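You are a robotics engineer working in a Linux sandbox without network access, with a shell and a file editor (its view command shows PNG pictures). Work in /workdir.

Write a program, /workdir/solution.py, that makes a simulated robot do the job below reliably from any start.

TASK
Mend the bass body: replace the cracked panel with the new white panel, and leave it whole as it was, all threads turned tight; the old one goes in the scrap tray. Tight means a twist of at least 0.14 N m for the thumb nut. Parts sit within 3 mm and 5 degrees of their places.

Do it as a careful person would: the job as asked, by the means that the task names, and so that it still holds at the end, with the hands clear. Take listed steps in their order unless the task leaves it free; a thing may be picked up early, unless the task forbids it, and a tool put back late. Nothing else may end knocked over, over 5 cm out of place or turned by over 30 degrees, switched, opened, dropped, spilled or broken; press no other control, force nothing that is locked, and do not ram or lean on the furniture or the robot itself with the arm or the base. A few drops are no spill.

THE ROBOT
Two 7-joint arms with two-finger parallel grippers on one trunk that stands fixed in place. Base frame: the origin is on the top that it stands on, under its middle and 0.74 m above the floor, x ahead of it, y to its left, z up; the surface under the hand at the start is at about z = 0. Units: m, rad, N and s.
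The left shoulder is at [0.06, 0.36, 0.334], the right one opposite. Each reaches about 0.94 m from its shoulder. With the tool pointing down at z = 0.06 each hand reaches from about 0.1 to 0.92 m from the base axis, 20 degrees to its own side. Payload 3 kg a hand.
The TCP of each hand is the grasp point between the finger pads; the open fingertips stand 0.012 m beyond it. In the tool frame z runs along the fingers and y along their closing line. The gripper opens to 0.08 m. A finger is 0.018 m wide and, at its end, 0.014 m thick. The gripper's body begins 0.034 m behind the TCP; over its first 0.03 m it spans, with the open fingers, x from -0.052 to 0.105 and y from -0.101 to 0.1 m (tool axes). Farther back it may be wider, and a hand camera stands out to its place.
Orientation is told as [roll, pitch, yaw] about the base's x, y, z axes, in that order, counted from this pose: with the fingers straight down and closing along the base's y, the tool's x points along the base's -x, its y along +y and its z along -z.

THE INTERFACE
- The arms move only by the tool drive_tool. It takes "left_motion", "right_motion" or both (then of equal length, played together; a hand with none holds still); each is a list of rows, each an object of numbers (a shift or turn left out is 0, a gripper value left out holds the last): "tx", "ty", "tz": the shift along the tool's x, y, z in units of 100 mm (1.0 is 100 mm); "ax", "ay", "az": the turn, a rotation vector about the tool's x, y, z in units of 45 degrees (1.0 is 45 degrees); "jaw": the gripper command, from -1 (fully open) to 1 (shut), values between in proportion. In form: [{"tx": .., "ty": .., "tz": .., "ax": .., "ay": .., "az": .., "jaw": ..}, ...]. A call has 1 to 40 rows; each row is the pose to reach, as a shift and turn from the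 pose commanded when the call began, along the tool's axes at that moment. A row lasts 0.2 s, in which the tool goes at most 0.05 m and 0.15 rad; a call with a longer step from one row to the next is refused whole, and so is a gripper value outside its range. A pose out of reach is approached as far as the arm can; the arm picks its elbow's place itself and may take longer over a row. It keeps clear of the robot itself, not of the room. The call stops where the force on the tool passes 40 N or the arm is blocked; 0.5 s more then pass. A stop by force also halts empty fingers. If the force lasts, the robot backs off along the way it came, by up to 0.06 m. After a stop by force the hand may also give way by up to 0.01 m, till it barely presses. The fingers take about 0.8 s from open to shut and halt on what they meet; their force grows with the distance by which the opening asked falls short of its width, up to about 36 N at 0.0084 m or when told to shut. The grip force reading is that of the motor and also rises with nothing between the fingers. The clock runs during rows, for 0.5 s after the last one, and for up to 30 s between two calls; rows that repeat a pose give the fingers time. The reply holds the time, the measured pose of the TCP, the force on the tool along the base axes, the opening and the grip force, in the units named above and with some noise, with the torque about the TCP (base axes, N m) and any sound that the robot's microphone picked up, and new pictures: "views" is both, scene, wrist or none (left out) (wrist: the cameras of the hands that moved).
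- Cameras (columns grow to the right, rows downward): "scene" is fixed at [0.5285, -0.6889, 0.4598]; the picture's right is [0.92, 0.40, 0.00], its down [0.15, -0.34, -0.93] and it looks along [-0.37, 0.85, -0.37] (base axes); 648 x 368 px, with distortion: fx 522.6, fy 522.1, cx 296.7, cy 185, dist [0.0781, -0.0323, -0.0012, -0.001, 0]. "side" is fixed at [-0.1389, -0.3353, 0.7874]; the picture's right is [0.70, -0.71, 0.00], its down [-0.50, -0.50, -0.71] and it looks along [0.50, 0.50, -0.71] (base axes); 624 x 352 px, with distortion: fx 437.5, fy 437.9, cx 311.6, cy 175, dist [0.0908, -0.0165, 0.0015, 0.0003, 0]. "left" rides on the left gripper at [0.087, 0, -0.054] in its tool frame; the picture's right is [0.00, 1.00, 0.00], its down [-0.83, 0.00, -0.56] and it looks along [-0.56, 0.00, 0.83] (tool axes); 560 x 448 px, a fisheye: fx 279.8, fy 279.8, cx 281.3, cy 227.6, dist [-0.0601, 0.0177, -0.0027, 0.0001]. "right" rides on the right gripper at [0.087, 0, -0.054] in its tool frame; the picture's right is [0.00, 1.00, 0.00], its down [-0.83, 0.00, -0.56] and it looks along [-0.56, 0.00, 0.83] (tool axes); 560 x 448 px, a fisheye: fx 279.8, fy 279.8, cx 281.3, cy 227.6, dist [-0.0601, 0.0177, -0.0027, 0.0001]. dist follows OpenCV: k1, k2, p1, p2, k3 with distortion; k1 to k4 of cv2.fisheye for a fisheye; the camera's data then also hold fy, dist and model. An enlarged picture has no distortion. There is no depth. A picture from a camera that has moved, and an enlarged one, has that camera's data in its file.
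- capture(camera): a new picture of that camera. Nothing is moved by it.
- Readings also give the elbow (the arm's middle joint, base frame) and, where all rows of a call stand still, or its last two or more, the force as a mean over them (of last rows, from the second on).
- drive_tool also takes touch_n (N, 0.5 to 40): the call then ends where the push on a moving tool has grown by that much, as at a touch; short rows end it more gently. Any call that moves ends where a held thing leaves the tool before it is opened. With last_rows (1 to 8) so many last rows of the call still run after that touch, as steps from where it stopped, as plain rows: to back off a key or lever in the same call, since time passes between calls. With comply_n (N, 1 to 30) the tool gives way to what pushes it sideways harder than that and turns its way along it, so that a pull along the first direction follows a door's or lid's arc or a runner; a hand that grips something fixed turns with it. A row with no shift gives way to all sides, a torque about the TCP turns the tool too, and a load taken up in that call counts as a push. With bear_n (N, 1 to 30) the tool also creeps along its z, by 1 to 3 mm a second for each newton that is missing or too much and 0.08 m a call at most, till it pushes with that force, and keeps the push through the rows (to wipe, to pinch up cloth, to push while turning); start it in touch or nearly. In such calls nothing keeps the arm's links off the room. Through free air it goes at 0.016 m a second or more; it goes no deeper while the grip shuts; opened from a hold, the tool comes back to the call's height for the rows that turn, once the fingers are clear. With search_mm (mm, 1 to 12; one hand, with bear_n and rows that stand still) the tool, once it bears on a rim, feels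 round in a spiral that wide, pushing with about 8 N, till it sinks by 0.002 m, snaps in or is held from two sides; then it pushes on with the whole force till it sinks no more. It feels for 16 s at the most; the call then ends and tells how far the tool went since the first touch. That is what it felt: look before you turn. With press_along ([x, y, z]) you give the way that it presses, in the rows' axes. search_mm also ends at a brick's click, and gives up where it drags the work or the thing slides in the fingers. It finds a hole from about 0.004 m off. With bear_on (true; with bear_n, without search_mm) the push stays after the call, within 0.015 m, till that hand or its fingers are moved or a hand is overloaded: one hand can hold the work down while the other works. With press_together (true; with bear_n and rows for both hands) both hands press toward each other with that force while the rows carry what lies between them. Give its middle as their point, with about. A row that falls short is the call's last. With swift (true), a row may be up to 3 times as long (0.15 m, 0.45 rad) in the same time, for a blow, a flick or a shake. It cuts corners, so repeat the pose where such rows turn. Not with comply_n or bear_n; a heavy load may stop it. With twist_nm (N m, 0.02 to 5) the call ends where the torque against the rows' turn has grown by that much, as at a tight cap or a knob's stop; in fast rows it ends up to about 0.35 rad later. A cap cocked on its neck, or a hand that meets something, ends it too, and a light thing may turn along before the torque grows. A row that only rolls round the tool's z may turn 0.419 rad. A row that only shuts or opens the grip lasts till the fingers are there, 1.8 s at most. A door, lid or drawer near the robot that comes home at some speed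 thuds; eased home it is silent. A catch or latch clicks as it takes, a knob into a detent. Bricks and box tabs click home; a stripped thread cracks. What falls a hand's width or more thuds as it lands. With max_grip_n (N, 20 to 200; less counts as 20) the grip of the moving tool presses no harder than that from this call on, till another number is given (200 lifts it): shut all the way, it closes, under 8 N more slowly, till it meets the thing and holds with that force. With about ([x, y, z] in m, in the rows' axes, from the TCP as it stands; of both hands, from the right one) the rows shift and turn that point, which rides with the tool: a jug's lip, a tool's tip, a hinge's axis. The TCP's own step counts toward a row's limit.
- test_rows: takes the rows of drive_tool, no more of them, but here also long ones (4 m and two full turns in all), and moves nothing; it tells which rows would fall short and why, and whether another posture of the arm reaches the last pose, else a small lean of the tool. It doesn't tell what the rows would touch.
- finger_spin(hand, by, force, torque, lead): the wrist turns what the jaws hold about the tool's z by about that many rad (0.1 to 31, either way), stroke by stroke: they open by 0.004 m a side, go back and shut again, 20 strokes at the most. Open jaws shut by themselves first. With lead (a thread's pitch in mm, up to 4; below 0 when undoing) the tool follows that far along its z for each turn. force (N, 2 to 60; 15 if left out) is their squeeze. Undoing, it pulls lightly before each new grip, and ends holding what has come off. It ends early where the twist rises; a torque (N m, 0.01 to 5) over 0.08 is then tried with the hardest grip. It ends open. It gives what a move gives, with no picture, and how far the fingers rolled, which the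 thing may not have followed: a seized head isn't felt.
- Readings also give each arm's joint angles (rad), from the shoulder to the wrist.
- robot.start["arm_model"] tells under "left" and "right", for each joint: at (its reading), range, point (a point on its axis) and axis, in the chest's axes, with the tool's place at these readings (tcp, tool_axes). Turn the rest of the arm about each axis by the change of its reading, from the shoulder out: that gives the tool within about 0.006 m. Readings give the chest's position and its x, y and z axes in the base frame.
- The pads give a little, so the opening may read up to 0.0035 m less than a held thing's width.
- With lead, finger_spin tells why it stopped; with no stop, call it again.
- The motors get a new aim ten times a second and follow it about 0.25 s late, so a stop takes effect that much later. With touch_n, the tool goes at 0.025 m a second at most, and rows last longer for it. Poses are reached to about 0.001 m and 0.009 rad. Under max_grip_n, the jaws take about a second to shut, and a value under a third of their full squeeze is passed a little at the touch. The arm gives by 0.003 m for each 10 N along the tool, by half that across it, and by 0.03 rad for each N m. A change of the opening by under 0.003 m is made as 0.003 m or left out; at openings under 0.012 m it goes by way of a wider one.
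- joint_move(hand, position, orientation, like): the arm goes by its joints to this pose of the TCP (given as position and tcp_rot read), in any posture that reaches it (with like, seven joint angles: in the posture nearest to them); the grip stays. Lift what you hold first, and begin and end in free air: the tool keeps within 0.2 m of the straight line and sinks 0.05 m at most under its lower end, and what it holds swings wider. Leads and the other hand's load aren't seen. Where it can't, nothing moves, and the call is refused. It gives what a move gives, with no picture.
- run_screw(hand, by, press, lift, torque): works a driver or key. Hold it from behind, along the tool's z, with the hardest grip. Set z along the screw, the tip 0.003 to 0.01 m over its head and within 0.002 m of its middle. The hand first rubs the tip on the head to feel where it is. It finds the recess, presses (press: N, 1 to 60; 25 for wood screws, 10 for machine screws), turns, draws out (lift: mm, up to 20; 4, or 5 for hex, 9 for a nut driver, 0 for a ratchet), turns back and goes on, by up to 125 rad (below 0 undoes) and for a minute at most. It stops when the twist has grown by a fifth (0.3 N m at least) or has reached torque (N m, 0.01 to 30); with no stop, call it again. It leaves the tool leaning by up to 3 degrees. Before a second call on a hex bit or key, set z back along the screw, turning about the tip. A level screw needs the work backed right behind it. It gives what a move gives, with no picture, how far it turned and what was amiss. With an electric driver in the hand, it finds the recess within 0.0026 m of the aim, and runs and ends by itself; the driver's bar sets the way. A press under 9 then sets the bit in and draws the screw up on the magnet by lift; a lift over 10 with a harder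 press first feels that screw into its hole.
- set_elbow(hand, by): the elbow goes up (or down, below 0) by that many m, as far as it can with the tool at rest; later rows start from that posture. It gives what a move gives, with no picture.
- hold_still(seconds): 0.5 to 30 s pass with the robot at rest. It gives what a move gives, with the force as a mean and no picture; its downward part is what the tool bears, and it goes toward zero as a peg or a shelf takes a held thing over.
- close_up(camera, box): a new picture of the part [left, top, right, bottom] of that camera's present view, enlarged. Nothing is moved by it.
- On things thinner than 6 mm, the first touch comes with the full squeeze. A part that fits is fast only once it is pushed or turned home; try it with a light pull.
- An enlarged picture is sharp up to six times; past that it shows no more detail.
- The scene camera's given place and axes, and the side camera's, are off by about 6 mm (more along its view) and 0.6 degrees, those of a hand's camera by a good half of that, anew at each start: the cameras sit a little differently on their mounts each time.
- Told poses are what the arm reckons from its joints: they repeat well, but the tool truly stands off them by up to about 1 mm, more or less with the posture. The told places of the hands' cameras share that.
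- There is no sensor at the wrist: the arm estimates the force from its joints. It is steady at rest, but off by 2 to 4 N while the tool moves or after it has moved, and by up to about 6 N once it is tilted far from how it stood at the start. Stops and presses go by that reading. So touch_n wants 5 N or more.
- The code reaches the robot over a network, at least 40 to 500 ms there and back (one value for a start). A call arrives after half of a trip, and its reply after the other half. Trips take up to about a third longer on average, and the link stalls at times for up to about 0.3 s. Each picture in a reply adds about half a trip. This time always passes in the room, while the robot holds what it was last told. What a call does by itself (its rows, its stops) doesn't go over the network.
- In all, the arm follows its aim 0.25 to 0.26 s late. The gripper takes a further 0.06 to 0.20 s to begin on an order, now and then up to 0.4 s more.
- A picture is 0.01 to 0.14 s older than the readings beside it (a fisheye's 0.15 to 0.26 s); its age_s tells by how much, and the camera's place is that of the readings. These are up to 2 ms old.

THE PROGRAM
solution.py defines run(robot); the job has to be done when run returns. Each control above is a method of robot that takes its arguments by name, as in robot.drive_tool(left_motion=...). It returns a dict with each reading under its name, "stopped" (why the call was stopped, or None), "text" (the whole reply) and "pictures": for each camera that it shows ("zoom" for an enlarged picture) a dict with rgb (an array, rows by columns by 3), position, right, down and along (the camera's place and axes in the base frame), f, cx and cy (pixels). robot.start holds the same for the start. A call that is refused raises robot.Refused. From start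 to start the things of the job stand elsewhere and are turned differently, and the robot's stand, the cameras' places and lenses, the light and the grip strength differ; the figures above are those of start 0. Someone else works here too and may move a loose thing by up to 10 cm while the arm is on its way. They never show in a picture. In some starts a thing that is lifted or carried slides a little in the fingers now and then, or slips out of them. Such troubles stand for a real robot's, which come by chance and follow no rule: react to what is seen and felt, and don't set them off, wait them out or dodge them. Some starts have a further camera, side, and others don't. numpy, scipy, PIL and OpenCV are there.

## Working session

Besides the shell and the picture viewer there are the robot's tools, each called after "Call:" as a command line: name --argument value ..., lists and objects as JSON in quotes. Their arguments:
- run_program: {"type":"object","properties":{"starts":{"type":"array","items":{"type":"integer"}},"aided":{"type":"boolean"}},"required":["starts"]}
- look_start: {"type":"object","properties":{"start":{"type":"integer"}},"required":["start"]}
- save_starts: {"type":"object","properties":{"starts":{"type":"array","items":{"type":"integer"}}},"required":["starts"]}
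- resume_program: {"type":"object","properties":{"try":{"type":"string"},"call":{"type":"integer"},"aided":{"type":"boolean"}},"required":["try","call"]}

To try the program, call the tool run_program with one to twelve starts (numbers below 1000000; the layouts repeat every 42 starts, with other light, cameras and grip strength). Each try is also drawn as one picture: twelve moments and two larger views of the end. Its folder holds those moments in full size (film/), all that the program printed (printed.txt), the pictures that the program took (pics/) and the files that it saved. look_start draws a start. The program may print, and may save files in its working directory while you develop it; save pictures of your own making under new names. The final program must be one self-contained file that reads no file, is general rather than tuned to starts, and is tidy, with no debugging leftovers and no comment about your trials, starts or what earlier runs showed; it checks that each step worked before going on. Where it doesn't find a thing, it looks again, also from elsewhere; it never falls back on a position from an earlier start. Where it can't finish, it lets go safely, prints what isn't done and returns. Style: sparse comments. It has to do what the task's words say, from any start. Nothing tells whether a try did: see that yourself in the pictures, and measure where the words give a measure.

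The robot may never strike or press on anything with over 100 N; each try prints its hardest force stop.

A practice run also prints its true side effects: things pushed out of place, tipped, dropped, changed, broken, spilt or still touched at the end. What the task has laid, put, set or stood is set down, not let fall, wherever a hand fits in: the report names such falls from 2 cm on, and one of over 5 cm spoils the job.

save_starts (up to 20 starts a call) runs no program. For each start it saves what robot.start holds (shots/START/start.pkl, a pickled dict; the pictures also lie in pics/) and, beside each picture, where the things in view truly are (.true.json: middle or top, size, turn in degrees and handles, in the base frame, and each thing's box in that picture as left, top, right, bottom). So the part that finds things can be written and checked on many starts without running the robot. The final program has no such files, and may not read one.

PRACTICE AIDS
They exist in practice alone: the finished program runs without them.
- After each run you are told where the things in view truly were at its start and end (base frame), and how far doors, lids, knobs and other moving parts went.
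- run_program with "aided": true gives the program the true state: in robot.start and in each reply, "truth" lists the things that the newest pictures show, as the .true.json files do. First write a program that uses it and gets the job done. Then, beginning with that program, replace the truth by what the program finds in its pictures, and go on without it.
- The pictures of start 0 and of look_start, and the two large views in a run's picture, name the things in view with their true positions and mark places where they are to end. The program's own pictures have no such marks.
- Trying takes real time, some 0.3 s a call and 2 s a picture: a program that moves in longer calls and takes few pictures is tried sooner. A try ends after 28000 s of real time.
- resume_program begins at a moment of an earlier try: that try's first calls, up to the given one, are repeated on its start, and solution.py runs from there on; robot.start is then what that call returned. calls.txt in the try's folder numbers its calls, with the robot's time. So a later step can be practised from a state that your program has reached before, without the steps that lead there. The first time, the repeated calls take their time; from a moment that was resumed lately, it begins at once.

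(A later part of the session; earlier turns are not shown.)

Call:
run_program --starts '[0,3,7,10,13,29]' --aided true

```text
start 0: the program ran to its end; ended at 63 s after 18 calls; force stops 0; side effects: none; picture: runs/015_start0/film.png
truly, at the start (base frame, m): white panel middle [0.223, 0.175, 0.012], turned -90.0 degrees; thumb nut middle [0.254, -0.041, 0.056], turned -90.0 degrees; dome knob middle [0.254, -0.041, 0.071], turned -90.0 degrees; thumb nut middle [0.254, -0.089, 0.056], turned -90.0 degrees; dome knob middle [0.254, -0.089, 0.071], turned -90.0 degrees; thumb nut middle [0.254, -0.137, 0.056], turned -90.0 degrees; dome knob middle [0.254, -0.137, 0.071], turned -90.0 degrees; switch tip middle [0.254, -0.185, 0.067], turned -90.0 degrees; cracked panel middle [0.254, -0.113, 0.048], turned -90.0 degrees; scrap tray top [0.344, 0.195, 0.004], turned -84.0 degrees; leaflet middle [0.546, 0.256, 0.133], turned -90.0 degrees; bass body middle [0.349, -0.19, 0.038], turned -90.0 degrees; scrap tray middle [0.344, 0.195, 0.013], turned -84.0 degrees
truly, at the end (base frame, m): white panel middle [0.223, 0.175, 0.012], turned -90.0 degrees; thumb nut middle [0.254, -0.041, 0.056], turned -90.0 degrees; dome knob middle [0.254, -0.041, 0.071], turned -90.0 degrees; thumb nut middle [0.254, -0.089, 0.056], turned -90.0 degrees; dome knob middle [0.254, -0.089, 0.071], turned -90.0 degrees; thumb nut middle [0.254, -0.137, 0.056], turned -90.0 degrees; dome knob middle [0.254, -0.137, 0.071], turned -90.0 degrees; switch tip middle [0.254, -0.185, 0.067], turned -90.0 degrees; cracked panel middle [0.254, -0.113, 0.048], turned -90.0 degrees; scrap tray top [0.344, 0.195, 0.004], turned -84.0 degrees; scrap tray middle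 [0.344, 0.195, 0.013], turned -84.0 degrees; bass body middle [0.349, -0.19, 0.038], turned -90.0 degrees; leaflet middle [0.546, 0.256, 0.133], turned -90.0 degrees
drive_tool right t 2.8 p [0.4501, -0.4804, 0.3501] rot [0.0, 0.0, 0.0] F [0.2, 2.0, 0.2] M [-0.2, 0.16, 0.09] op 0.0801 0.1 stop None []
drive_tool left t 4.5 p [0.5654, 0.1581, 0.3499] rot [0.0, 0.0, 0.0] F [-1.4, -1.0, 0.3] M [0.14, -0.13, -0.03] op 0.0801 0.1 stop None []
drive_tool left t 8.3 p [0.3, -0.05, 0.3] rot [0.001, 0.005, -1.572] F [0.5, -1.1, -0.1] M [0.16, -0.09, -0.01] op 0.0801 0.0 stop None []
drive_tool left t 10.7 p [0.2544, -0.1137, 0.1508] rot [-0.002, -0.007, -1.572] F [-1.3, 0.4, 1.0] M [-0.09, -0.21, -0.03] op 0.0801 0.1 stop None []
drive_tool left t 15.3 p [0.2541, -0.1135, 0.15] rot [0.002, 0.002, 0.002] F [0.0, -0.3, -0.1] M [0.03, 0.05, -0.06] op 0.0801 0.0 stop None []
drive_tool left t 21.6 p [0.2533, -0.113, 0.1499] rot [0.0, 0.003, 3.14] F [-0.5, 0.7, -0.6] M [-0.03, -0.16, -0.01] op 0.0801 0.0 stop None []
drive_tool left t 24.7 p [0.2543, -0.1126, 0.1499] rot [0.0, 0.0, 2.084] F [-1.2, -0.1, -0.9] M [-0.1, -0.16, -0.09] op 0.0801 0.1 stop None []
drive_tool left t 30.3 p [0.254, -0.2031, 0.1298] rot [0.0, 0.0, -1.569] F [-1.0, 0.8, -0.2] M [-0.14, -0.2, -0.01] op 0.0801 0.1 stop None []
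drive_tool left t 32.6 p [0.3841, -0.113, 0.1603] rot [0.0, 0.0, -1.571] F [-1.0, 1.2, -0.4] M [-0.11, -0.09, -0.05] op 0.0801 0.0 stop None []
drive_tool left t 35.6 p [0.33, 0.0996, 0.3499] rot [0.001, 0.0, -1.004] F [-0.1, -0.4, -0.4] M [-0.04, -0.04, 0.03] op 0.0801 0.1 stop None []
drive_tool left t 39.2 p [0.3982, 0.5508, 0.3795] rot [-0.004, -0.002, 0.002] F [-0.7, -0.5, -1.0] M [0.1, -0.05, -0.15] op 0.0801 0.1 stop None []
drive_tool right t 44.0 p [0.33, 0.1505, 0.3193] rot [0.0, 0.003, 1.569] F [-0.4, 1.2, -0.4] M [-0.23, -0.04, 0.19] op 0.0801 0.0 stop None []
drive_tool right t 46.8 p [0.2946, -0.0728, 0.22] rot [-0.002, -0.002, 1.571] F [1.0, -0.2, -1.1] M [0.0, 0.28, 0.13] op 0.0801 0.1 stop None []
drive_tool right t 48.4 p [0.2934, -0.0734, 0.1605] rot [-0.002, -0.002, 1.569] F [0.7, 0.5, 0.2] M [-0.06, -0.01, 0.23] op 0.0801 0.1 stop None []
drive_tool right t 52.4 p [0.294, -0.0728, 0.1591] rot [0.0, 0.0, 0.002] F [-0.4, 1.0, -0.9] M [-0.11, 0.0, 0.12] op 0.0801 0.1 stop None []
drive_tool right t 58.8 p [0.2942, -0.0728, 0.16] rot [0.002, 0.0, -3.14] F [-0.9, 0.2, 0.3] M [-0.14, -0.14, 0.17] op 0.0801 0.2 stop None []
drive_tool right t 62.7 p [0.2946, 0.0863, 0.2003] rot [0.005, 0.0, 1.573] F [-0.5, 1.7, 0.5] M [-0.14, -0.17, 0.22] op 0.0801 0.1 stop None []

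start 3: the program ran to its end; ended at 57 s after 18 calls; force stops 0; side effects: none; picture: runs/015_start3/film.png
truly, at the start (base frame, m): white panel middle [0.273, 0.275, 0.012], turned -90.0 degrees; thumb nut middle [0.304, 0.059, 0.056], turned -90.0 degrees; dome knob middle [0.304, 0.059, 0.071], turned -90.0 degrees; thumb nut middle [0.304, 0.011, 0.056], turned -90.0 degrees; dome knob middle [0.304, 0.011, 0.071], turned -90.0 degrees; thumb nut middle [0.304, -0.037, 0.056], turned -90.0 degrees; dome knob middle [0.304, -0.037, 0.071], turned -90.0 degrees; switch tip middle [0.304, -0.085, 0.067], turned -90.0 degrees; cracked panel middle [0.304, -0.013, 0.048], turned -90.0 degrees; scrap tray top [0.401, 0.322, 0.004], turned -104.0 degrees; leaflet middle [0.618, 0.371, 0.133], turned -89.0 degrees; scrap tray middle [0.401, 0.322, 0.013], turned -104.0 degrees; bass body middle [0.399, -0.09, 0.038], turned -90.0 degrees
truly, at the end (base frame, m): white panel middle [0.273, 0.275, 0.012], turned -90.0 degrees; thumb nut middle [0.304, 0.059, 0.056], turned -90.0 degrees; dome knob middle [0.304, 0.059, 0.071], turned -90.0 degrees; thumb nut middle [0.304, 0.011, 0.056], turned -90.0 degrees; dome knob middle [0.304, 0.011, 0.071], turned -90.0 degrees; thumb nut middle [0.304, -0.037, 0.056], turned -90.0 degrees; dome knob middle [0.304, -0.037, 0.071], turned -90.0 degrees; switch tip middle [0.304, -0.085, 0.067], turned -90.0 degrees; cracked panel middle [0.304, -0.013, 0.048], turned -90.0 degrees; scrap tray top [0.401, 0.322, 0.004], turned -104.0 degrees; scrap tray middle [0.401, 0.322, 0.013], turned -104.0 degrees; bass body middle [0.399, -0.09, 0.038], turned -90.0 degrees; leaflet middle [0.618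, 0.371, 0.133], turned -89.0 degrees
drive_tool right t 3.5 p [0.4506, -0.4803, 0.3499] rot [0.002, 0.0, 0.0] F [0.8, -0.1, 0.3] M [0.01, 0.05, -0.05] op 0.0799 0.0 stop None []
drive_tool left t 4.9 p [0.3908, 0.356, 0.3502] rot [0.0, 0.0, 0.002] F [-0.2, -0.2, -0.7] M [0.04, -0.24, 0.02] op 0.0799 0.1 stop None []
drive_tool left t 8.5 p [0.298, -0.0502, 0.3004] rot [0.003, -0.004, -1.576] F [0.3, 2.0, -0.7] M [-0.1, -0.08, 0.05] op 0.0799 0.1 stop None []
drive_tool left t 10.3 p [0.3039, -0.012, 0.1497] rot [-0.002, 0.007, -1.566] F [-1.4, 0.4, 1.9] M [0.0, -0.13, 0.23] op 0.0799 0.0 stop None []
drive_tool left t 14.0 p [0.304, -0.0128, 0.1501] rot [-0.006, 0.002, -0.002] F [0.5, 1.1, 0.1] M [-0.12, 0.02, 0.08] op 0.0799 0.0 stop None []
drive_tool left t 20.1 p [0.3042, -0.0135, 0.1499] rot [0.0, 0.002, 3.14] F [-0.7, 0.8, -0.9] M [-0.05, -0.1, 0.13] op 0.0799 0.1 stop None []
drive_tool left t 22.9 p [0.3035, -0.0135, 0.1505] rot [-0.003, -0.002, 2.084] F [-1.2, 0.5, -1.4] M [0.1, -0.14, 0.06] op 0.0799 0.1 stop None []
drive_tool left t 28.1 p [0.3043, -0.1021, 0.1299] rot [-0.003, 0.004, -1.571] F [-1.8, 0.2, -0.4] M [-0.12, -0.3, 0.19] op 0.0799 0.0 stop None []
drive_tool left t 30.1 p [0.4345, -0.0126, 0.1594] rot [0.0, -0.005, -1.571] F [-2.2, -1.3, 1.1] M [0.02, -0.25, 0.08] op 0.0799 0.1 stop None []
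drive_tool left t 32.5 p [0.3289, 0.0992, 0.35] rot [-0.004, 0.002, -0.996] F [-1.9, -0.7, -1.3] M [0.16, -0.35, 0.09] op 0.0799 0.1 stop None []
drive_tool left t 35.9 p [0.4013, 0.5504, 0.3801] rot [0.002, -0.004, 0.0] F [-2.7, -0.6, -1.4] M [0.02, -0.31, 0.07] op 0.0799 0.0 stop None []
drive_tool right t 40.3 p [0.3274, 0.1497, 0.3194] rot [-0.002, 0.0, 1.572] F [0.9, -0.4, -0.5] M [0.07, 0.05, -0.12] op 0.0799 0.0 stop None []
drive_tool right t 42.1 p [0.3444, 0.0267, 0.2198] rot [-0.002, 0.0, 1.572] F [1.8, 0.2, 1.2] M [0.01, 0.15, 0.02] op 0.0799 0.0 stop None []
drive_tool right t 43.5 p [0.3434, 0.0268, 0.1603] rot [-0.002, 0.002, 1.572] F [1.0, -0.3, 0.1] M [-0.03, 0.06, 0.06] op 0.0799 0.1 stop None []
drive_tool right t 47.1 p [0.3445, 0.0273, 0.1603] rot [0.002, 0.002, 0.002] F [0.3, 0.1, 0.5] M [0.07, 0.04, -0.04] op 0.0799 0.1 stop None []
drive_tool right t 53.1 p [0.3442, 0.0271, 0.1596] rot [0.003, -0.003, 3.137] F [1.2, -0.7, 0.0] M [0.13, 0.03, -0.02] op 0.0799 0.0 stop None []
drive_tool right t 56.7 p [0.3429, 0.1869, 0.2003] rot [0.002, 0.0, 1.571] F [1.5, -1.3, 0.9] M [0.17, 0.01, -0.05] op 0.0799 0.1 stop None []

start 7: the program ran to its end; ended at 57 s after 18 calls; force stops 0; side effects: none; picture: runs/015_start7/film.png
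truly, at the start (base frame, m): white panel middle [0.273, 0.127, 0.012], turned -91.0 degrees; thumb nut middle [0.304, -0.091, 0.056], turned -90.0 degrees; dome knob middle [0.304, -0.091, 0.071], turned -90.0 degrees; thumb nut middle [0.304, -0.139, 0.056], turned -90.0 degrees; dome knob middle [0.304, -0.139, 0.071], turned -90.0 degrees; thumb nut middle [0.304, -0.187, 0.056], turned -90.0 degrees; dome knob middle [0.304, -0.187, 0.071], turned -90.0 degrees; switch tip middle [0.304, -0.235, 0.067], turned -90.0 degrees; cracked panel middle [0.304, -0.163, 0.048], turned -90.0 degrees; scrap tray top [0.393, 0.18, 0.004], turned -105.0 degrees; leaflet middle [0.612, 0.211, 0.133], turned -89.0 degrees; scrap tray middle [0.393, 0.18, 0.013], turned -105.0 degrees; bass body middle [0.399, -0.24, 0.038], turned -90.0 degrees; patch plug middle [0.341, -0.671, 0.007], turned 132.0 degrees
truly, at the end (base frame, m): white panel middle [0.273, 0.127, 0.012], turned -91.0 degrees; thumb nut middle [0.304, -0.091, 0.056], turned -90.0 degrees; dome knob middle [0.304, -0.091, 0.071], turned -90.0 degrees; thumb nut middle [0.304, -0.139, 0.056], turned -90.0 degrees; dome knob middle [0.304, -0.139, 0.071], turned -90.0 degrees; thumb nut middle [0.304, -0.187, 0.056], turned -90.0 degrees; dome knob middle [0.304, -0.187, 0.071], turned -90.0 degrees; switch tip middle [0.304, -0.235, 0.067], turned -90.0 degrees; cracked panel middle [0.304, -0.163, 0.048], turned -90.0 degrees; scrap tray top [0.393, 0.18, 0.004], turned -105.0 degrees; scrap tray middle [0.393, 0.18, 0.013], turned -105.0 degrees; bass body middle [0.399, -0.24, 0.038], turned -90.0 degrees; leaflet middle [0.612, 0.211, 0.133], turned -89.0 degrees
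drive_tool right t 1.7 p [0.4492, -0.4806, 0.3498] rot [0.0, 0.0, 0.0] F [0.6, 0.9, -0.5] M [-0.12, 0.07, -0.01] op 0.0801 0.0 stop None []
drive_tool left t 3.1 p [0.504, 0.0761, 0.3499] rot [0.0, 0.0, 0.002] F [0.4, -0.1, -2.2] M [0.04, 0.15, 0.17] op 0.0801 0.1 stop None []
drive_tool left t 6.7 p [0.2998, -0.0501, 0.3007] rot [0.001, 0.003, -1.573] F [0.8, 1.9, -1.2] M [0.06, 0.14, 0.16] op 0.0801 0.0 stop None []
drive_tool left t 8.7 p [0.3038, -0.1635, 0.1496] rot [0.0, -0.004, -1.571] F [0.7, 1.9, -0.5] M [-0.11, 0.15, 0.01] op 0.0801 0.1 stop None []
drive_tool left t 12.5 p [0.3041, -0.1628, 0.1503] rot [-0.002, 0.005, 0.002] F [-0.2, 1.4, -1.9] M [-0.03, 0.2, 0.16] op 0.0801 0.0 stop None []
drive_tool left t 18.6 p [0.3041, -0.1628, 0.1504] rot [-0.002, 0.007, -3.142] F [-1.3, 1.7, -0.7] M [-0.13, -0.14, 0.13] op 0.0801 0.1 stop None []
drive_tool left t 21.4 p [0.3036, -0.1634, 0.1498] rot [-0.002, -0.005, 2.084] F [0.4, 1.4, -1.7] M [-0.2, 0.19, 0.17] op 0.0801 0.1 stop None []
drive_tool left t 26.6 p [0.3045, -0.2533, 0.1301] rot [-0.005, -0.005, -1.576] F [-1.2, 3.0, -1.1] M [-0.31, -0.13, 0.1] op 0.0801 0.1 stop None []
drive_tool left t 28.7 p [0.4327, -0.162, 0.1605] rot [0.002, -0.002, -1.569] F [-0.8, 1.6, -0.3] M [-0.11, -0.06, 0.09] op 0.0801 0.0 stop None []
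drive_tool left t 31.5 p [0.3299, 0.0992, 0.3504] rot [-0.002, 0.0, -0.999] F [0.1, 0.9, -1.9] M [0.0, 0.09, 0.2] op 0.0801 0.0 stop None []
drive_tool left t 34.9 p [0.3993, 0.5502, 0.3819] rot [0.002, -0.002, -0.002] F [-2.2, 1.5, -0.7] M [-0.11, -0.17, 0.12] op 0.0801 0.0 stop None []
drive_tool right t 39.3 p [0.3308, 0.1502, 0.3196] rot [-0.002, 0.004, 1.571] F [1.9, 0.6, 0.1] M [-0.15, -0.04, 0.08] op 0.0801 0.0 stop None []
drive_tool right t 41.9 p [0.3434, -0.1227, 0.2192] rot [0.004, -0.005, 1.571] F [1.3, 1.1, 0.2] M [-0.26, 0.11, 0.05] op 0.0801 0.0 stop None []
drive_tool right t 43.3 p [0.3442, -0.1229, 0.1601] rot [-0.002, 0.004, 1.571] F [1.5, 0.1, 0.8] M [-0.09, 0.24, 0.21] op 0.0801 0.1 stop None []
drive_tool right t 46.9 p [0.3439, -0.1232, 0.1601] rot [0.002, -0.005, 0.002] F [0.2, 1.1, 2.0] M [-0.22, -0.03, 0.12] op 0.0801 0.1 stop None []
drive_tool right t 52.9 p [0.3435, -0.1229, 0.1599] rot [0.002, -0.003, 3.138] F [0.6, 0.5, 0.2] M [-0.26, -0.07, 0.0] op 0.0801 0.1 stop None []
drive_tool right t 56.6 p [0.3445, 0.0372, 0.2006] rot [0.003, 0.0, 1.573] F [2.0, 0.4, 1.8] M [-0.1, -0.02, -0.1] op 0.0801 0.2 stop None []

start 10: the program ran to its end; ended at 65 s after 18 calls; force stops 0; side effects: none; picture: runs/015_start10/film.png
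truly, at the start (base frame, m): white panel middle [0.223, 0.125, 0.012], turned -90.0 degrees; thumb nut middle [0.254, -0.091, 0.056], turned -90.0 degrees; dome knob middle [0.254, -0.091, 0.071], turned -90.0 degrees; thumb nut middle [0.254, -0.139, 0.056], turned -90.0 degrees; dome knob middle [0.254, -0.139, 0.071], turned -90.0 degrees; thumb nut middle [0.254, -0.187, 0.056], turned -90.0 degrees; dome knob middle [0.254, -0.187, 0.071], turned -90.0 degrees; switch tip middle [0.254, -0.235, 0.067], turned -90.0 degrees; cracked panel middle [0.254, -0.163, 0.048], turned -90.0 degrees; scrap tray top [0.357, 0.147, 0.004], turned -87.0 degrees; leaflet middle [0.583, 0.209, 0.133], turned -89.0 degrees; bass body middle [0.349, -0.24, 0.038], turned -90.0 degrees; scrap tray middle [0.357, 0.147, 0.013], turned -87.0 degrees; patch plug middle [0.291, -0.671, 0.007], turned 132.0 degrees; patch plug middle [0.249, -0.671, 0.007], turned 8.0 degrees
truly, at the end (base frame, m): white panel middle [0.223, 0.125, 0.012], turned -90.0 degrees; thumb nut middle [0.254, -0.091, 0.056], turned -90.0 degrees; dome knob middle [0.254, -0.091, 0.071], turned -90.0 degrees; thumb nut middle [0.254, -0.139, 0.056], turned -90.0 degrees; dome knob middle [0.254, -0.139, 0.071], turned -90.0 degrees; thumb nut middle [0.254, -0.187, 0.056], turned -90.0 degrees; dome knob middle [0.254, -0.187, 0.071], turned -90.0 degrees; switch tip middle [0.254, -0.235, 0.067], turned -90.0 degrees; cracked panel middle [0.254, -0.163, 0.048], turned -90.0 degrees; scrap tray top [0.357, 0.147, 0.004], turned -87.0 degrees; scrap tray middle [0.357, 0.147, 0.013], turned -87.0 degrees; bass body middle [0.349, -0.24, 0.038], turned -90.0 degrees; leaflet middle [0.583, 0.209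, 0.133], turned -89.0 degrees
drive_tool right t 1.8 p [0.4494, -0.4804, 0.3502] rot [0.0, 0.0, 0.002] F [-1.3, -1.5, 0.6] M [0.07, -0.23, -0.08] op 0.0799 0.1 stop None []
drive_tool left t 3.6 p [0.5081, 0.0445, 0.3498] rot [0.0, 0.0, 0.002] F [0.6, -0.3, -1.4] M [0.25, -0.21, -0.08] op 0.0799 0.1 stop None []
drive_tool left t 7.5 p [0.2998, -0.0495, 0.3] rot [0.0, 0.004, -1.576] F [2.0, 0.8, -0.4] M [0.03, 0.0, -0.04] op 0.0799 0.0 stop None []
drive_tool left t 10.1 p [0.2543, -0.163, 0.1507] rot [-0.002, -0.002, -1.573] F [0.6, 0.8, -0.1] M [0.01, -0.15, 0.02] op 0.0799 0.0 stop None []
drive_tool left t 15.0 p [0.2541, -0.163, 0.1503] rot [-0.002, -0.002, 0.005] F [-0.1, 1.5, 0.1] M [-0.13, -0.1, -0.03] op 0.0799 0.1 stop None []
drive_tool left t 21.6 p [0.2537, -0.1631, 0.1496] rot [0.0, 0.004, -3.138] F [2.4, 0.7, 2.0] M [-0.12, 0.19, -0.15] op 0.0799 0.0 stop None []
drive_tool left t 25.0 p [0.2541, -0.1633, 0.1506] rot [0.003, -0.004, 2.08] F [-0.1, -0.4, 1.1] M [0.19, -0.22, 0.01] op 0.0799 0.0 stop None []
drive_tool left t 30.7 p [0.254, -0.253, 0.1303] rot [0.0, 0.0, -1.571] F [0.1, 1.0, -0.5] M [-0.13, -0.03, 0.04] op 0.0799 0.0 stop None []
drive_tool left t 33.2 p [0.3836, -0.163, 0.1596] rot [0.0, 0.0, -1.572] F [0.8, 0.5, 0.8] M [-0.09, -0.09, 0.01] op 0.0799 0.1 stop None []
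drive_tool left t 36.6 p [0.3302, 0.1003, 0.3496] rot [0.004, 0.0, -1.004] F [1.8, -0.2, 1.0] M [0.13, -0.06, -0.07] op 0.0799 0.0 stop None []
drive_tool left t 40.4 p [0.3978, 0.5503, 0.3775] rot [0.0, 0.004, 0.002] F [0.8, -0.7, -1.0] M [0.05, -0.44, 0.03] op 0.0799 0.1 stop None []
drive_tool right t 45.2 p [0.3317, 0.1502, 0.32] rot [-0.003, -0.003, 1.567] F [-0.9, -1.3, -0.6] M [0.13, -0.07, -0.2] op 0.0799 0.0 stop None []
drive_tool right t 48.3 p [0.2934, -0.1233, 0.2206] rot [0.003, 0.001, 1.567] F [-1.2, -1.5, 0.7] M [-0.05, -0.02, -0.25] op 0.0799 0.1 stop None []
drive_tool right t 50.0 p [0.2948, -0.123, 0.1601] rot [0.002, 0.002, 1.577] F [0.1, -1.8, 0.7] M [0.49, 0.1, -0.17] op 0.0799 0.1 stop None []
drive_tool right t 54.3 p [0.2939, -0.1233, 0.1599] rot [-0.004, 0.002, -0.002] F [-1.2, -0.9, 0.4] M [-0.2, -0.18, -0.21] op 0.0799 0.1 stop None []
drive_tool right t 60.9 p [0.2937, -0.1229, 0.1598] rot [-0.005, 0.004, 3.142] F [-1.1, -0.7, 0.9] M [0.14, -0.09, -0.07] op 0.0799 0.1 stop None []
drive_tool right t 65.0 p [0.2944, 0.0375, 0.2001] rot [0.002, 0.004, 1.571] F [-2.0, -0.6, 1.1] M [-0.02, -0.29, 0.05] op 0.0799 0.1 stop None []

start 13: the program ran to its end; ended at 61 s after 18 calls; force stops 0; side effects: none; picture: runs/015_start13/film.png
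truly, at the start (base frame, m): white panel middle [0.173, 0.175, 0.012], turned -90.0 degrees; thumb nut middle [0.204, -0.041, 0.056], turned -90.0 degrees; dome knob middle [0.204, -0.041, 0.071], turned -90.0 degrees; thumb nut middle [0.204, -0.089, 0.056], turned -90.0 degrees; dome knob middle [0.204, -0.089, 0.071], turned -90.0 degrees; thumb nut middle [0.204, -0.137, 0.056], turned -90.0 degrees; dome knob middle [0.204, -0.137, 0.071], turned -90.0 degrees; switch tip middle [0.204, -0.185, 0.067], turned -90.0 degrees; cracked panel middle [0.204, -0.113, 0.048], turned -90.0 degrees; scrap tray top [0.285, 0.228, 0.004], turned -91.0 degrees; leaflet middle [0.501, 0.266, 0.133], turned -87.0 degrees; bass body middle [0.299, -0.19, 0.038], turned -90.0 degrees; scrap tray middle [0.285, 0.228, 0.013], turned -91.0 degrees
truly, at the end (base frame, m): white panel middle [0.173, 0.175, 0.012], turned -90.0 degrees; thumb nut middle [0.204, -0.041, 0.056], turned -90.0 degrees; dome knob middle [0.204, -0.041, 0.071], turned -90.0 degrees; thumb nut middle [0.204, -0.089, 0.056], turned -90.0 degrees; dome knob middle [0.204, -0.089, 0.071], turned -90.0 degrees; thumb nut middle [0.204, -0.137, 0.056], turned -90.0 degrees; dome knob middle [0.204, -0.137, 0.071], turned -90.0 degrees; switch tip middle [0.204, -0.185, 0.067], turned -90.0 degrees; cracked panel middle [0.204, -0.113, 0.048], turned -90.0 degrees; scrap tray top [0.285, 0.228, 0.004], turned -91.0 degrees; scrap tray middle [0.285, 0.228, 0.013], turned -91.0 degrees; bass body middle [0.299, -0.19, 0.038], turned -90.0 degrees; leaflet middle [0.501, 0.266, 0.133], turned -87.0 degrees
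drive_tool right t 2.9 p [0.4496, -0.4805, 0.3506] rot [0.0, -0.002, 0.002] F [0.2, 3.0, -1.5] M [-0.33, 0.04, 0.07] op 0.08 0.0 stop None []
drive_tool left t 4.4 p [0.4958, 0.1233, 0.3503] rot [0.0, 0.002, -0.002] F [1.0, 0.3, -1.7] M [-0.03, 0.17, 0.02] op 0.08 0.1 stop None []
drive_tool left t 8.1 p [0.2996, -0.0502, 0.2993] rot [0.002, 0.002, -1.571] F [2.1, 0.5, -0.3] M [0.06, 0.32, 0.02] op 0.08 0.0 stop None []
drive_tool left t 10.4 p [0.2038, -0.1138, 0.1499] rot [0.002, 0.002, -1.569] F [1.4, 0.1, -0.1] M [0.06, 0.3, -0.02] op 0.08 0.1 stop None []
drive_tool left t 14.6 p [0.2048, -0.1129, 0.15] rot [-0.003, -0.002, 0.002] F [1.3, 1.6, -1.4] M [-0.12, 0.19, 0.03] op 0.08 0.1 stop None []
drive_tool left t 20.9 p [0.2047, -0.1137, 0.15] rot [-0.002, -0.007, -3.14] F [0.9, 0.2, -2.6] M [0.02, 0.28, 0.01] op 0.08 0.1 stop None []
drive_tool left t 24.0 p [0.2038, -0.1125, 0.1499] rot [-0.001, 0.007, 2.084] F [0.9, 1.3, -0.2] M [-0.05, 0.15, 0.04] op 0.08 0.0 stop None []
drive_tool left t 29.4 p [0.2032, -0.2029, 0.1302] rot [-0.005, 0.006, -1.578] F [0.5, 0.5, -1.8] M [0.01, 0.11, -0.03] op 0.08 0.0 stop None []
drive_tool left t 31.6 p [0.3339, -0.1122, 0.1603] rot [0.005, -0.004, -1.569] F [-0.4, 0.1, 0.1] M [0.01, 0.11, 0.06] op 0.08 0.1 stop None []
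drive_tool left t 34.5 p [0.3297, 0.0993, 0.3493] rot [-0.002, 0.002, -1.002] F [1.4, -1.8, -1.6] M [0.3, 0.21, 0.01] op 0.08 0.0 stop None []
drive_tool left t 38.1 p [0.3981, 0.55, 0.3808] rot [0.004, 0.002, 0.0] F [0.3, 0.0, -0.6] M [-0.01, 0.03, -0.07] op 0.08 0.1 stop None []
drive_tool right t 42.6 p [0.3315, 0.1507, 0.3204] rot [0.002, 0.002, 1.566] F [-1.2, -0.4, -1.4] M [0.03, -0.25, 0.08] op 0.08 0.0 stop None []
drive_tool right t 45.3 p [0.2442, -0.0738, 0.219] rot [0.0, -0.003, 1.576] F [-1.5, 1.5, 0.9] M [-0.33, -0.14, 0.08] op 0.08 0.1 stop None []
drive_tool right t 46.8 p [0.2441, -0.0727, 0.16] rot [0.002, -0.002, 1.566] F [0.8, 1.3, 2.6] M [-0.18, 0.08, 0.25] op 0.08 0.1 stop None []
drive_tool right t 50.6 p [0.2442, -0.0727, 0.1602] rot [-0.003, 0.0, 0.0] F [-0.6, 2.3, 0.8] M [-0.44, -0.07, 0.08] op 0.08 0.0 stop None []
drive_tool right t 56.9 p [0.2436, -0.0731, 0.1596] rot [0.0, 0.005, -3.138] F [-1.9, -0.6, 0.3] M [0.02, -0.07, 0.06] op 0.08 0.2 stop None []
drive_tool right t 60.8 p [0.2452, 0.0866, 0.2004] rot [0.004, -0.003, 1.568] F [-1.3, 0.7, 2.7] M [-0.18, -0.48, 0.13] op 0.08 0.0 stop None []

start 29: the program ran to its end; ended at 57 s after 18 calls; force stops 0; side effects: none; picture: runs/015_start29/film.png
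truly, at the start (base frame, m): white panel middle [0.172, 0.241, 0.012], turned -96.0 degrees; thumb nut middle [0.204, 0.009, 0.056], turned -90.0 degrees; dome knob middle [0.204, 0.009, 0.071], turned -90.0 degrees; thumb nut middle [0.204, -0.039, 0.056], turned -90.0 degrees; dome knob middle [0.204, -0.039, 0.071], turned -90.0 degrees; thumb nut middle [0.204, -0.087, 0.056], turned -90.0 degrees; dome knob middle [0.204, -0.087, 0.071], turned -90.0 degrees; switch tip middle [0.204, -0.135, 0.067], turned -90.0 degrees; cracked panel middle [0.204, -0.063, 0.048], turned -90.0 degrees; scrap tray top [0.323, 0.256, 0.004], turned -98.0 degrees; leaflet middle [0.514, 0.306, 0.133], turned -92.0 degrees; bass body middle [0.299, -0.14, 0.038], turned -90.0 degrees; scrap tray middle [0.323, 0.256, 0.013], turned -98.0 degrees
truly, at the end (base frame, m): white panel middle [0.172, 0.241, 0.012], turned -96.0 degrees; thumb nut middle [0.204, 0.009, 0.056], turned -90.0 degrees; dome knob middle [0.204, 0.009, 0.071], turned -90.0 degrees; thumb nut middle [0.204, -0.039, 0.056], turned -90.0 degrees; dome knob middle [0.204, -0.039, 0.071], turned -90.0 degrees; thumb nut middle [0.204, -0.087, 0.056], turned -90.0 degrees; dome knob middle [0.204, -0.087, 0.071], turned -90.0 degrees; switch tip middle [0.204, -0.135, 0.067], turned -90.0 degrees; cracked panel middle [0.204, -0.063, 0.048], turned -90.0 degrees; scrap tray top [0.323, 0.256, 0.004], turned -98.0 degrees; scrap tray middle [0.323, 0.256, 0.013], turned -98.0 degrees; bass body middle [0.299, -0.14, 0.038], turned -90.0 degrees; leaflet middle [0.514, 0.306, 0.133], turned -92.0 degrees
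drive_tool right t 3.2 p [0.4497, -0.4801, 0.3499] rot [0.0, 0.0, 0.0] F [1.2, 0.7, -2.2] M [-0.14, 0.2, 0.07] op 0.08 0.1 stop None []
drive_tool left t 4.6 p [0.4162, 0.2387, 0.3499] rot [0.0, 0.0, -0.002] F [0.0, 1.1, 0.9] M [-0.24, 0.02, -0.11] op 0.08 0.1 stop None []
drive_tool left t 8.1 p [0.301, -0.0503, 0.2999] rot [0.004, 0.002, -1.564] F [-0.1, 1.2, 0.6] M [-0.16, 0.03, 0.14] op 0.08 0.1 stop None []
drive_tool left t 10.2 p [0.2031, -0.0632, 0.1506] rot [-0.004, -0.004, -1.573] F [0.8, 1.3, 0.0] M [-0.12, 0.04, -0.06] op 0.08 0.1 stop None []
drive_tool left t 13.9 p [0.2042, -0.0631, 0.1502] rot [-0.002, 0.0, -0.002] F [-0.1, 1.2, 0.7] M [-0.33, -0.05, -0.03] op 0.08 0.0 stop None []
drive_tool left t 20.0 p [0.2044, -0.063, 0.1494] rot [-0.004, -0.002, -3.138] F [-0.1, 0.4, 0.3] M [-0.06, -0.12, 0.03] op 0.08 0.1 stop None []
drive_tool left t 22.8 p [0.2034, -0.0625, 0.1503] rot [-0.005, 0.005, 2.079] F [0.4, 0.4, 1.2] M [-0.05, -0.04, -0.09] op 0.08 0.1 stop None []
drive_tool left t 28.0 p [0.2045, -0.1534, 0.13] rot [-0.007, 0.004, -1.571] F [0.1, 1.6, 1.0] M [-0.12, 0.02, 0.02] op 0.08 0.2 stop None []
drive_tool left t 30.1 p [0.334, -0.0624, 0.1599] rot [0.003, -0.001, -1.57] F [-0.1, 0.8, 1.0] M [0.01, 0.01, -0.19] op 0.08 0.0 stop None []
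drive_tool left t 32.5 p [0.3299, 0.0996, 0.3496] rot [0.0, 0.0, -1.004] F [0.3, 0.0, 0.2] M [-0.16, 0.02, -0.1] op 0.08 0.1 stop None []
drive_tool left t 35.9 p [0.3981, 0.5504, 0.3795] rot [0.002, 0.005, 0.007] F [0.9, 0.6, 0.4] M [-0.06, 0.11, -0.04] op 0.08 0.1 stop None []
drive_tool right t 40.3 p [0.3287, 0.15, 0.3203] rot [-0.002, 0.0, 1.57] F [1.3, 0.6, 0.4] M [-0.18, 0.16, 0.08] op 0.08 0.0 stop None []
drive_tool right t 42.5 p [0.244, -0.0231, 0.2199] rot [0.0, 0.0, 1.57] F [4.5, -0.4, 0.6] M [0.01, 0.43, 0.16] op 0.08 0.1 stop None []
drive_tool right t 43.9 p [0.2438, -0.023, 0.1605] rot [0.0, 0.0, 1.57] F [2.0, 0.5, -0.8] M [-0.1, 0.12, 0.21] op 0.08 0.2 stop None []
drive_tool right t 47.5 p [0.2442, -0.0232, 0.16] rot [0.003, -0.002, 0.003] F [1.9, 1.2, -0.3] M [-0.21, 0.23, 0.06] op 0.08 0.1 stop None []
drive_tool right t 53.5 p [0.2444, -0.0227, 0.159] rot [0.002, -0.005, -3.14] F [1.4, 1.5, -1.4] M [-0.26, 0.09, 0.23] op 0.08 0.0 stop None []
drive_tool right t 57.1 p [0.2438, 0.1363, 0.2005] rot [-0.002, 0.002, 1.571] F [2.0, -0.5, -1.5] M [0.11, 0.18, 0.16] op 0.08 0.1 stop None []
```

```bash
cd /workdir; ls runs | tail -6; grep -h -e reach -e 'stop s' runs/01[5-9]*/printed.txt runs/020*/printed.txt | cut -c1-330; ls runs/015*/pics | grep png | tr '\n' ' '
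```

```text
015_start0
015_start10
015_start13
015_start29
015_start3
015_start7
000_left.png 000_right.png 000_scene.png 000_side.png 003_left.png 005_left.png 006_zoom.png 007_left.png 009_left.png 011_left.png 012_left.png 014_left.png 018_right.png 021_right.png 022_right.png 024_right.png 026_right.png 000_left.png 000_right.png 000_scene.png 000_side.png 003_left.png 005_left.png 006_zoom.png 007_left.png 009_left.png 011_left.png 012_left.png 014_left.png 018_right.png 021_right.png 022_right.png 024_right.png 026_right.png 000_left.png 000_right.png 000_scene.png 000_side.png 003_left.png 005_left.png 006_zoom.png 007_left.png 009_left.png 011_left.png 012_left.png 014_left.png 018_right.png 021_right.png 022_right.png 024_right.png 026_right.png 000_left.png 000_right.png 000_scene.png 000_side.png 003_left.png 005_left.png 006_zoom.png 007_left.png 009_left.png 011_left.png 012_left.png 014_left.png 018_right.png 021_right.png 022_right.png 024_right.png 026_right.png 000_left.png 000_right.png 000_scene.png 000_side.png 003_left.png 005_left.png 006_zoom.png 007_left.png 009_left.png 011_left.png 012_left.png 014_left.png 018_right.png 021_right.png 022_right.png 023_right.png 025_right.png 000_left.png 000_right.png 000_scene.png 000_side.png 003_left.png 005_left.png 006_zoom.png 007_left.png 009_left.png 011_left.png 012_left.png 014_left.png 018_right.png 021_right.png 022_right.png 024_right.png 026_right.png grep: runs/020*/printed.txt: No such file or directory
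```

```bash
cd /workdir; ls; ls dev runs; cat dev/base.py; cat dev/ex10.py; cat dev/tri.py; cat mont.py
```

```text
dev
lay.py
mont.py
pics
runs
shots
solution.py
start0
v
dev:
base.py
ex1.py
ex10.py
ex2.py
ex3.py
ex4.py
ex5.py
ex6.py
ex7.py
ex8.py
ex9.py
ex9b.py
kin.py
tri.py

runs:
002_start1
005_start0
006_start0
007_start0
008_start0
009_start0
010_start0
011_start0
012_start0
013_start0
014_start0
015_start0
015_start10
015_start13
015_start29
015_start3
015_start7
import math, pickle
import numpy as np
import cv2
from scipy.spatial.transform import Rotation as Rot

R0 = np.diag([-1.0, 1.0, -1.0])

def rot(yaw=0.0, pitch=0.0, roll=0.0):
    return Rot.from_euler('xyz', [roll, pitch, yaw]).as_matrix() @ R0

class Arm:
    def __init__(self, robot, side, st):
        self.robot, self.side, self.st = robot, side, st
    @property
    def p(self): return np.array(self.st['r'][self.side + '_position'], float)
    @property
    def R(self): return Rot.from_euler('xyz', self.st['r'][self.side + '_tcp_rot']).as_matrix() @ R0
    def get(self, k): return self.st['r'][self.side + '_' + k]
    def call(self, name, quiet=False, **kw):
        r = getattr(self.robot, name)(**kw)
        if self.side + '_position' in r: self.st['r'] = r
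        if not quiet:
            extra = [l for l in r['text'].split('\n') if not l.startswith(('left_', 'right_', 'chest', 'time_s', 'truth', 'stopped in')) and 'joints allow' not in l]
            print(name, self.side, 't', r.get('time_s'), 'p', self.get('position'), 'rot', self.get('tcp_rot'), 'F', self.get('ft_force'), 'M', self.get('moment'), 'op', self.get('opening'), self.get('finger_force'), 'stop', str(r.get('stopped'))[:90], extra)
        return r
    def rows(self, pts, jaw=None, step=0.04, turn=0.13):
        p0, Rs = self.p, self.R
        rows = []; a, Ra = p0, Rs
        for b, Rb in pts:
            b = np.array(b, float); Rb = Ra if Rb is None else Rb
            rv = Rot.from_matrix(Ra.T @ Rb).as_rotvec()
            n = max(1, math.ceil(np.linalg.norm(b - a) / step), math.ceil(np.linalg.norm(rv) / turn))
            for i in range(1, n + 1):
                t = Rs.T @ (a + (b - a) * i / n - p0) * 10
                w = Rot.from_matrix(Rs.T @ Ra @ Rot.from_rotvec(rv * i / n).as_matrix()).as_rotvec() / (math.pi / 4)
                row = dict(zip(('tx', 'ty', 'tz', 'ax', 'ay', 'az'), map(float, [*t, *w])))
                if jaw is not None: row['jaw'] = float(1 - 2 * jaw / 0.08)
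                rows.append(row)
            a, Ra = b, Rb
        return rows
    def go(self, p, R=None, jaw=None, step=0.04, turn=0.13, hold=0, **kw):
        rows = self.rows([(p, R)], jaw, step, turn)
        rows += [rows[-1]] * hold
        return self.call('drive_tool', **{self.side + '_motion': rows}, **kw)
    def grip(self, w, **kw):
        return self.call('drive_tool', **{self.side + '_motion': [{'jaw': float(1 - 2 * w / 0.08)}]}, **kw)

def save(name, r):
    pickle.dump(r, open(name + '.pkl', 'wb'))

def truth(r, names=None):
    for t in r.get('truth', []):
        if 'centre' in t and (names is None or t['name'] in names): print('    T', t['name'], t['centre'], t['yaw'], t['tilt'])

def wound(A):
    q = A.get('joint angles'); s = 1 if A.side == 'left' else -1
    rough = s * (q[6] - q[0] - q[2]); y = A.get('tcp_rot')[2]
    return y + 2 * math.pi * round((rough - y) / (2 * math.pi))

def turn_to(A, yaw):
    a = -(yaw - wound(A)); n = max(1, math.ceil(abs(a) / 0.41))
    return A.call('drive_tool', **{A.side + '_motion': [{'az': a * (i + 1) / n / (math.pi / 4)} for i in range(n)]})
def run(robot):
    st = {'r': robot.start}
    L, R = Arm(robot, 'left', st), Arm(robot, 'right', st)
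    T = {t['name']: np.array(t['centre']) for t in robot.start['truth'] if 'centre' in t}
    P = T['cracked panel']; h = math.pi / 2
    def go(A, p, yaw, pic=True):
        a = -(yaw - wound(A)); p0, Rs = A.p, A.R
        n = max(1, math.ceil(abs(a) / 0.13), math.ceil(np.linalg.norm(p - p0) / 0.04))
        y0 = wound(A)
        rows = A.rows([(p0 + (np.array(p) - p0) * (i + 1) / n, rot(y0 - a * (i + 1) / n)) for i in range(n)], step=0.049, turn=0.149)
        return A.call('drive_tool', **{A.side + '_motion': rows + [rows[-1]] * 2}, **({'views': 'wrist'} if pic else {}))
    go(R, [0.45, -0.48, 0.35], 0, False)
    go(L, [L.p[0] - 0.05, L.p[1], 0.35], 0, False)
    go(L, [0.30, -0.05, 0.30], -h)
    go(L, [P[0], P[1], 0.15], -h)
    robot.close_up(camera='left', box=[180, 100, 380, 300])
    go(L, [P[0], P[1], 0.15], 0)
    go(L, [P[0], P[1], 0.15], -2 * h)
    go(L, [P[0], P[1], 0.15], -4.2)
    go(L, [P[0], P[1] - 0.09, 0.13], -h)
    go(L, [P[0] + 0.13, P[1], 0.16], -h)
    go(L, [0.33, 0.1, 0.35], -1.0, False)
    go(L, [0.40, 0.55, 0.38], 0, False)
    go(R, [0.33, 0.15, 0.32], h)
    Q = [P[0] + 0.04, P[1] + 0.04, 0.16]
    go(R, [Q[0], Q[1], 0.22], h, False)
    go(R, Q, h)
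    go(R, Q, 0)
    go(R, Q, 2 * h)
    go(R, [P[0] + 0.04, P[1] + 0.2, 0.2], h)
import numpy as np, cv2, json
def ray(c,u,v):
    K=np.array([[c['f'],0,c['cx']],[0,c.get('fy',c['f']),c['cy']],[0,0,1.]]); p=np.array([[[u,v]]],float)
    if c.get('model')=='fisheye': x=cv2.fisheye.undistortPoints(p,K,np.array(c['dist']))[0,0]
    else: x=cv2.undistortPoints(p,K,np.array(c.get('dist',[0,0,0,0.]),float))[0,0]
    d=np.array(c['right'])*x[0]+np.array(c['down'])*x[1]+np.array(c['along']); return np.array(c['position']),d/np.linalg.norm(d)
def tri(rs):
    A=sum(np.eye(3)-np.outer(d,d) for o,d in rs); b=sum((np.eye(3)-np.outer(d,d))@o for o,d in rs); return np.linalg.solve(A,b)
def onz(r,z): return r[0]+r[1]*(z-r[0][2])/r[1][2]
import sys,cv2,numpy as np
out,cols=sys.argv[1],int(sys.argv[2]); fs=sys.argv[3:]
ims=[cv2.imread(f) for f in fs]
h=max(i.shape[0] for i in ims); w=max(i.shape[1] for i in ims)
cv=np.zeros((h*((len(ims)+cols-1)//cols),w*cols,3),np.uint8)
for k,(i,f) in enumerate(zip(ims,fs)):
    y,x=k//cols*h,k%cols*w
    cv[y:y+i.shape[0],x:x+i.shape[1]]=i
    cv2.putText(cv,f.split('/')[-1][:-4],(x+3,y+14),0,0.5,(0,255,255),1)
cv2.imwrite(out,cv)
```

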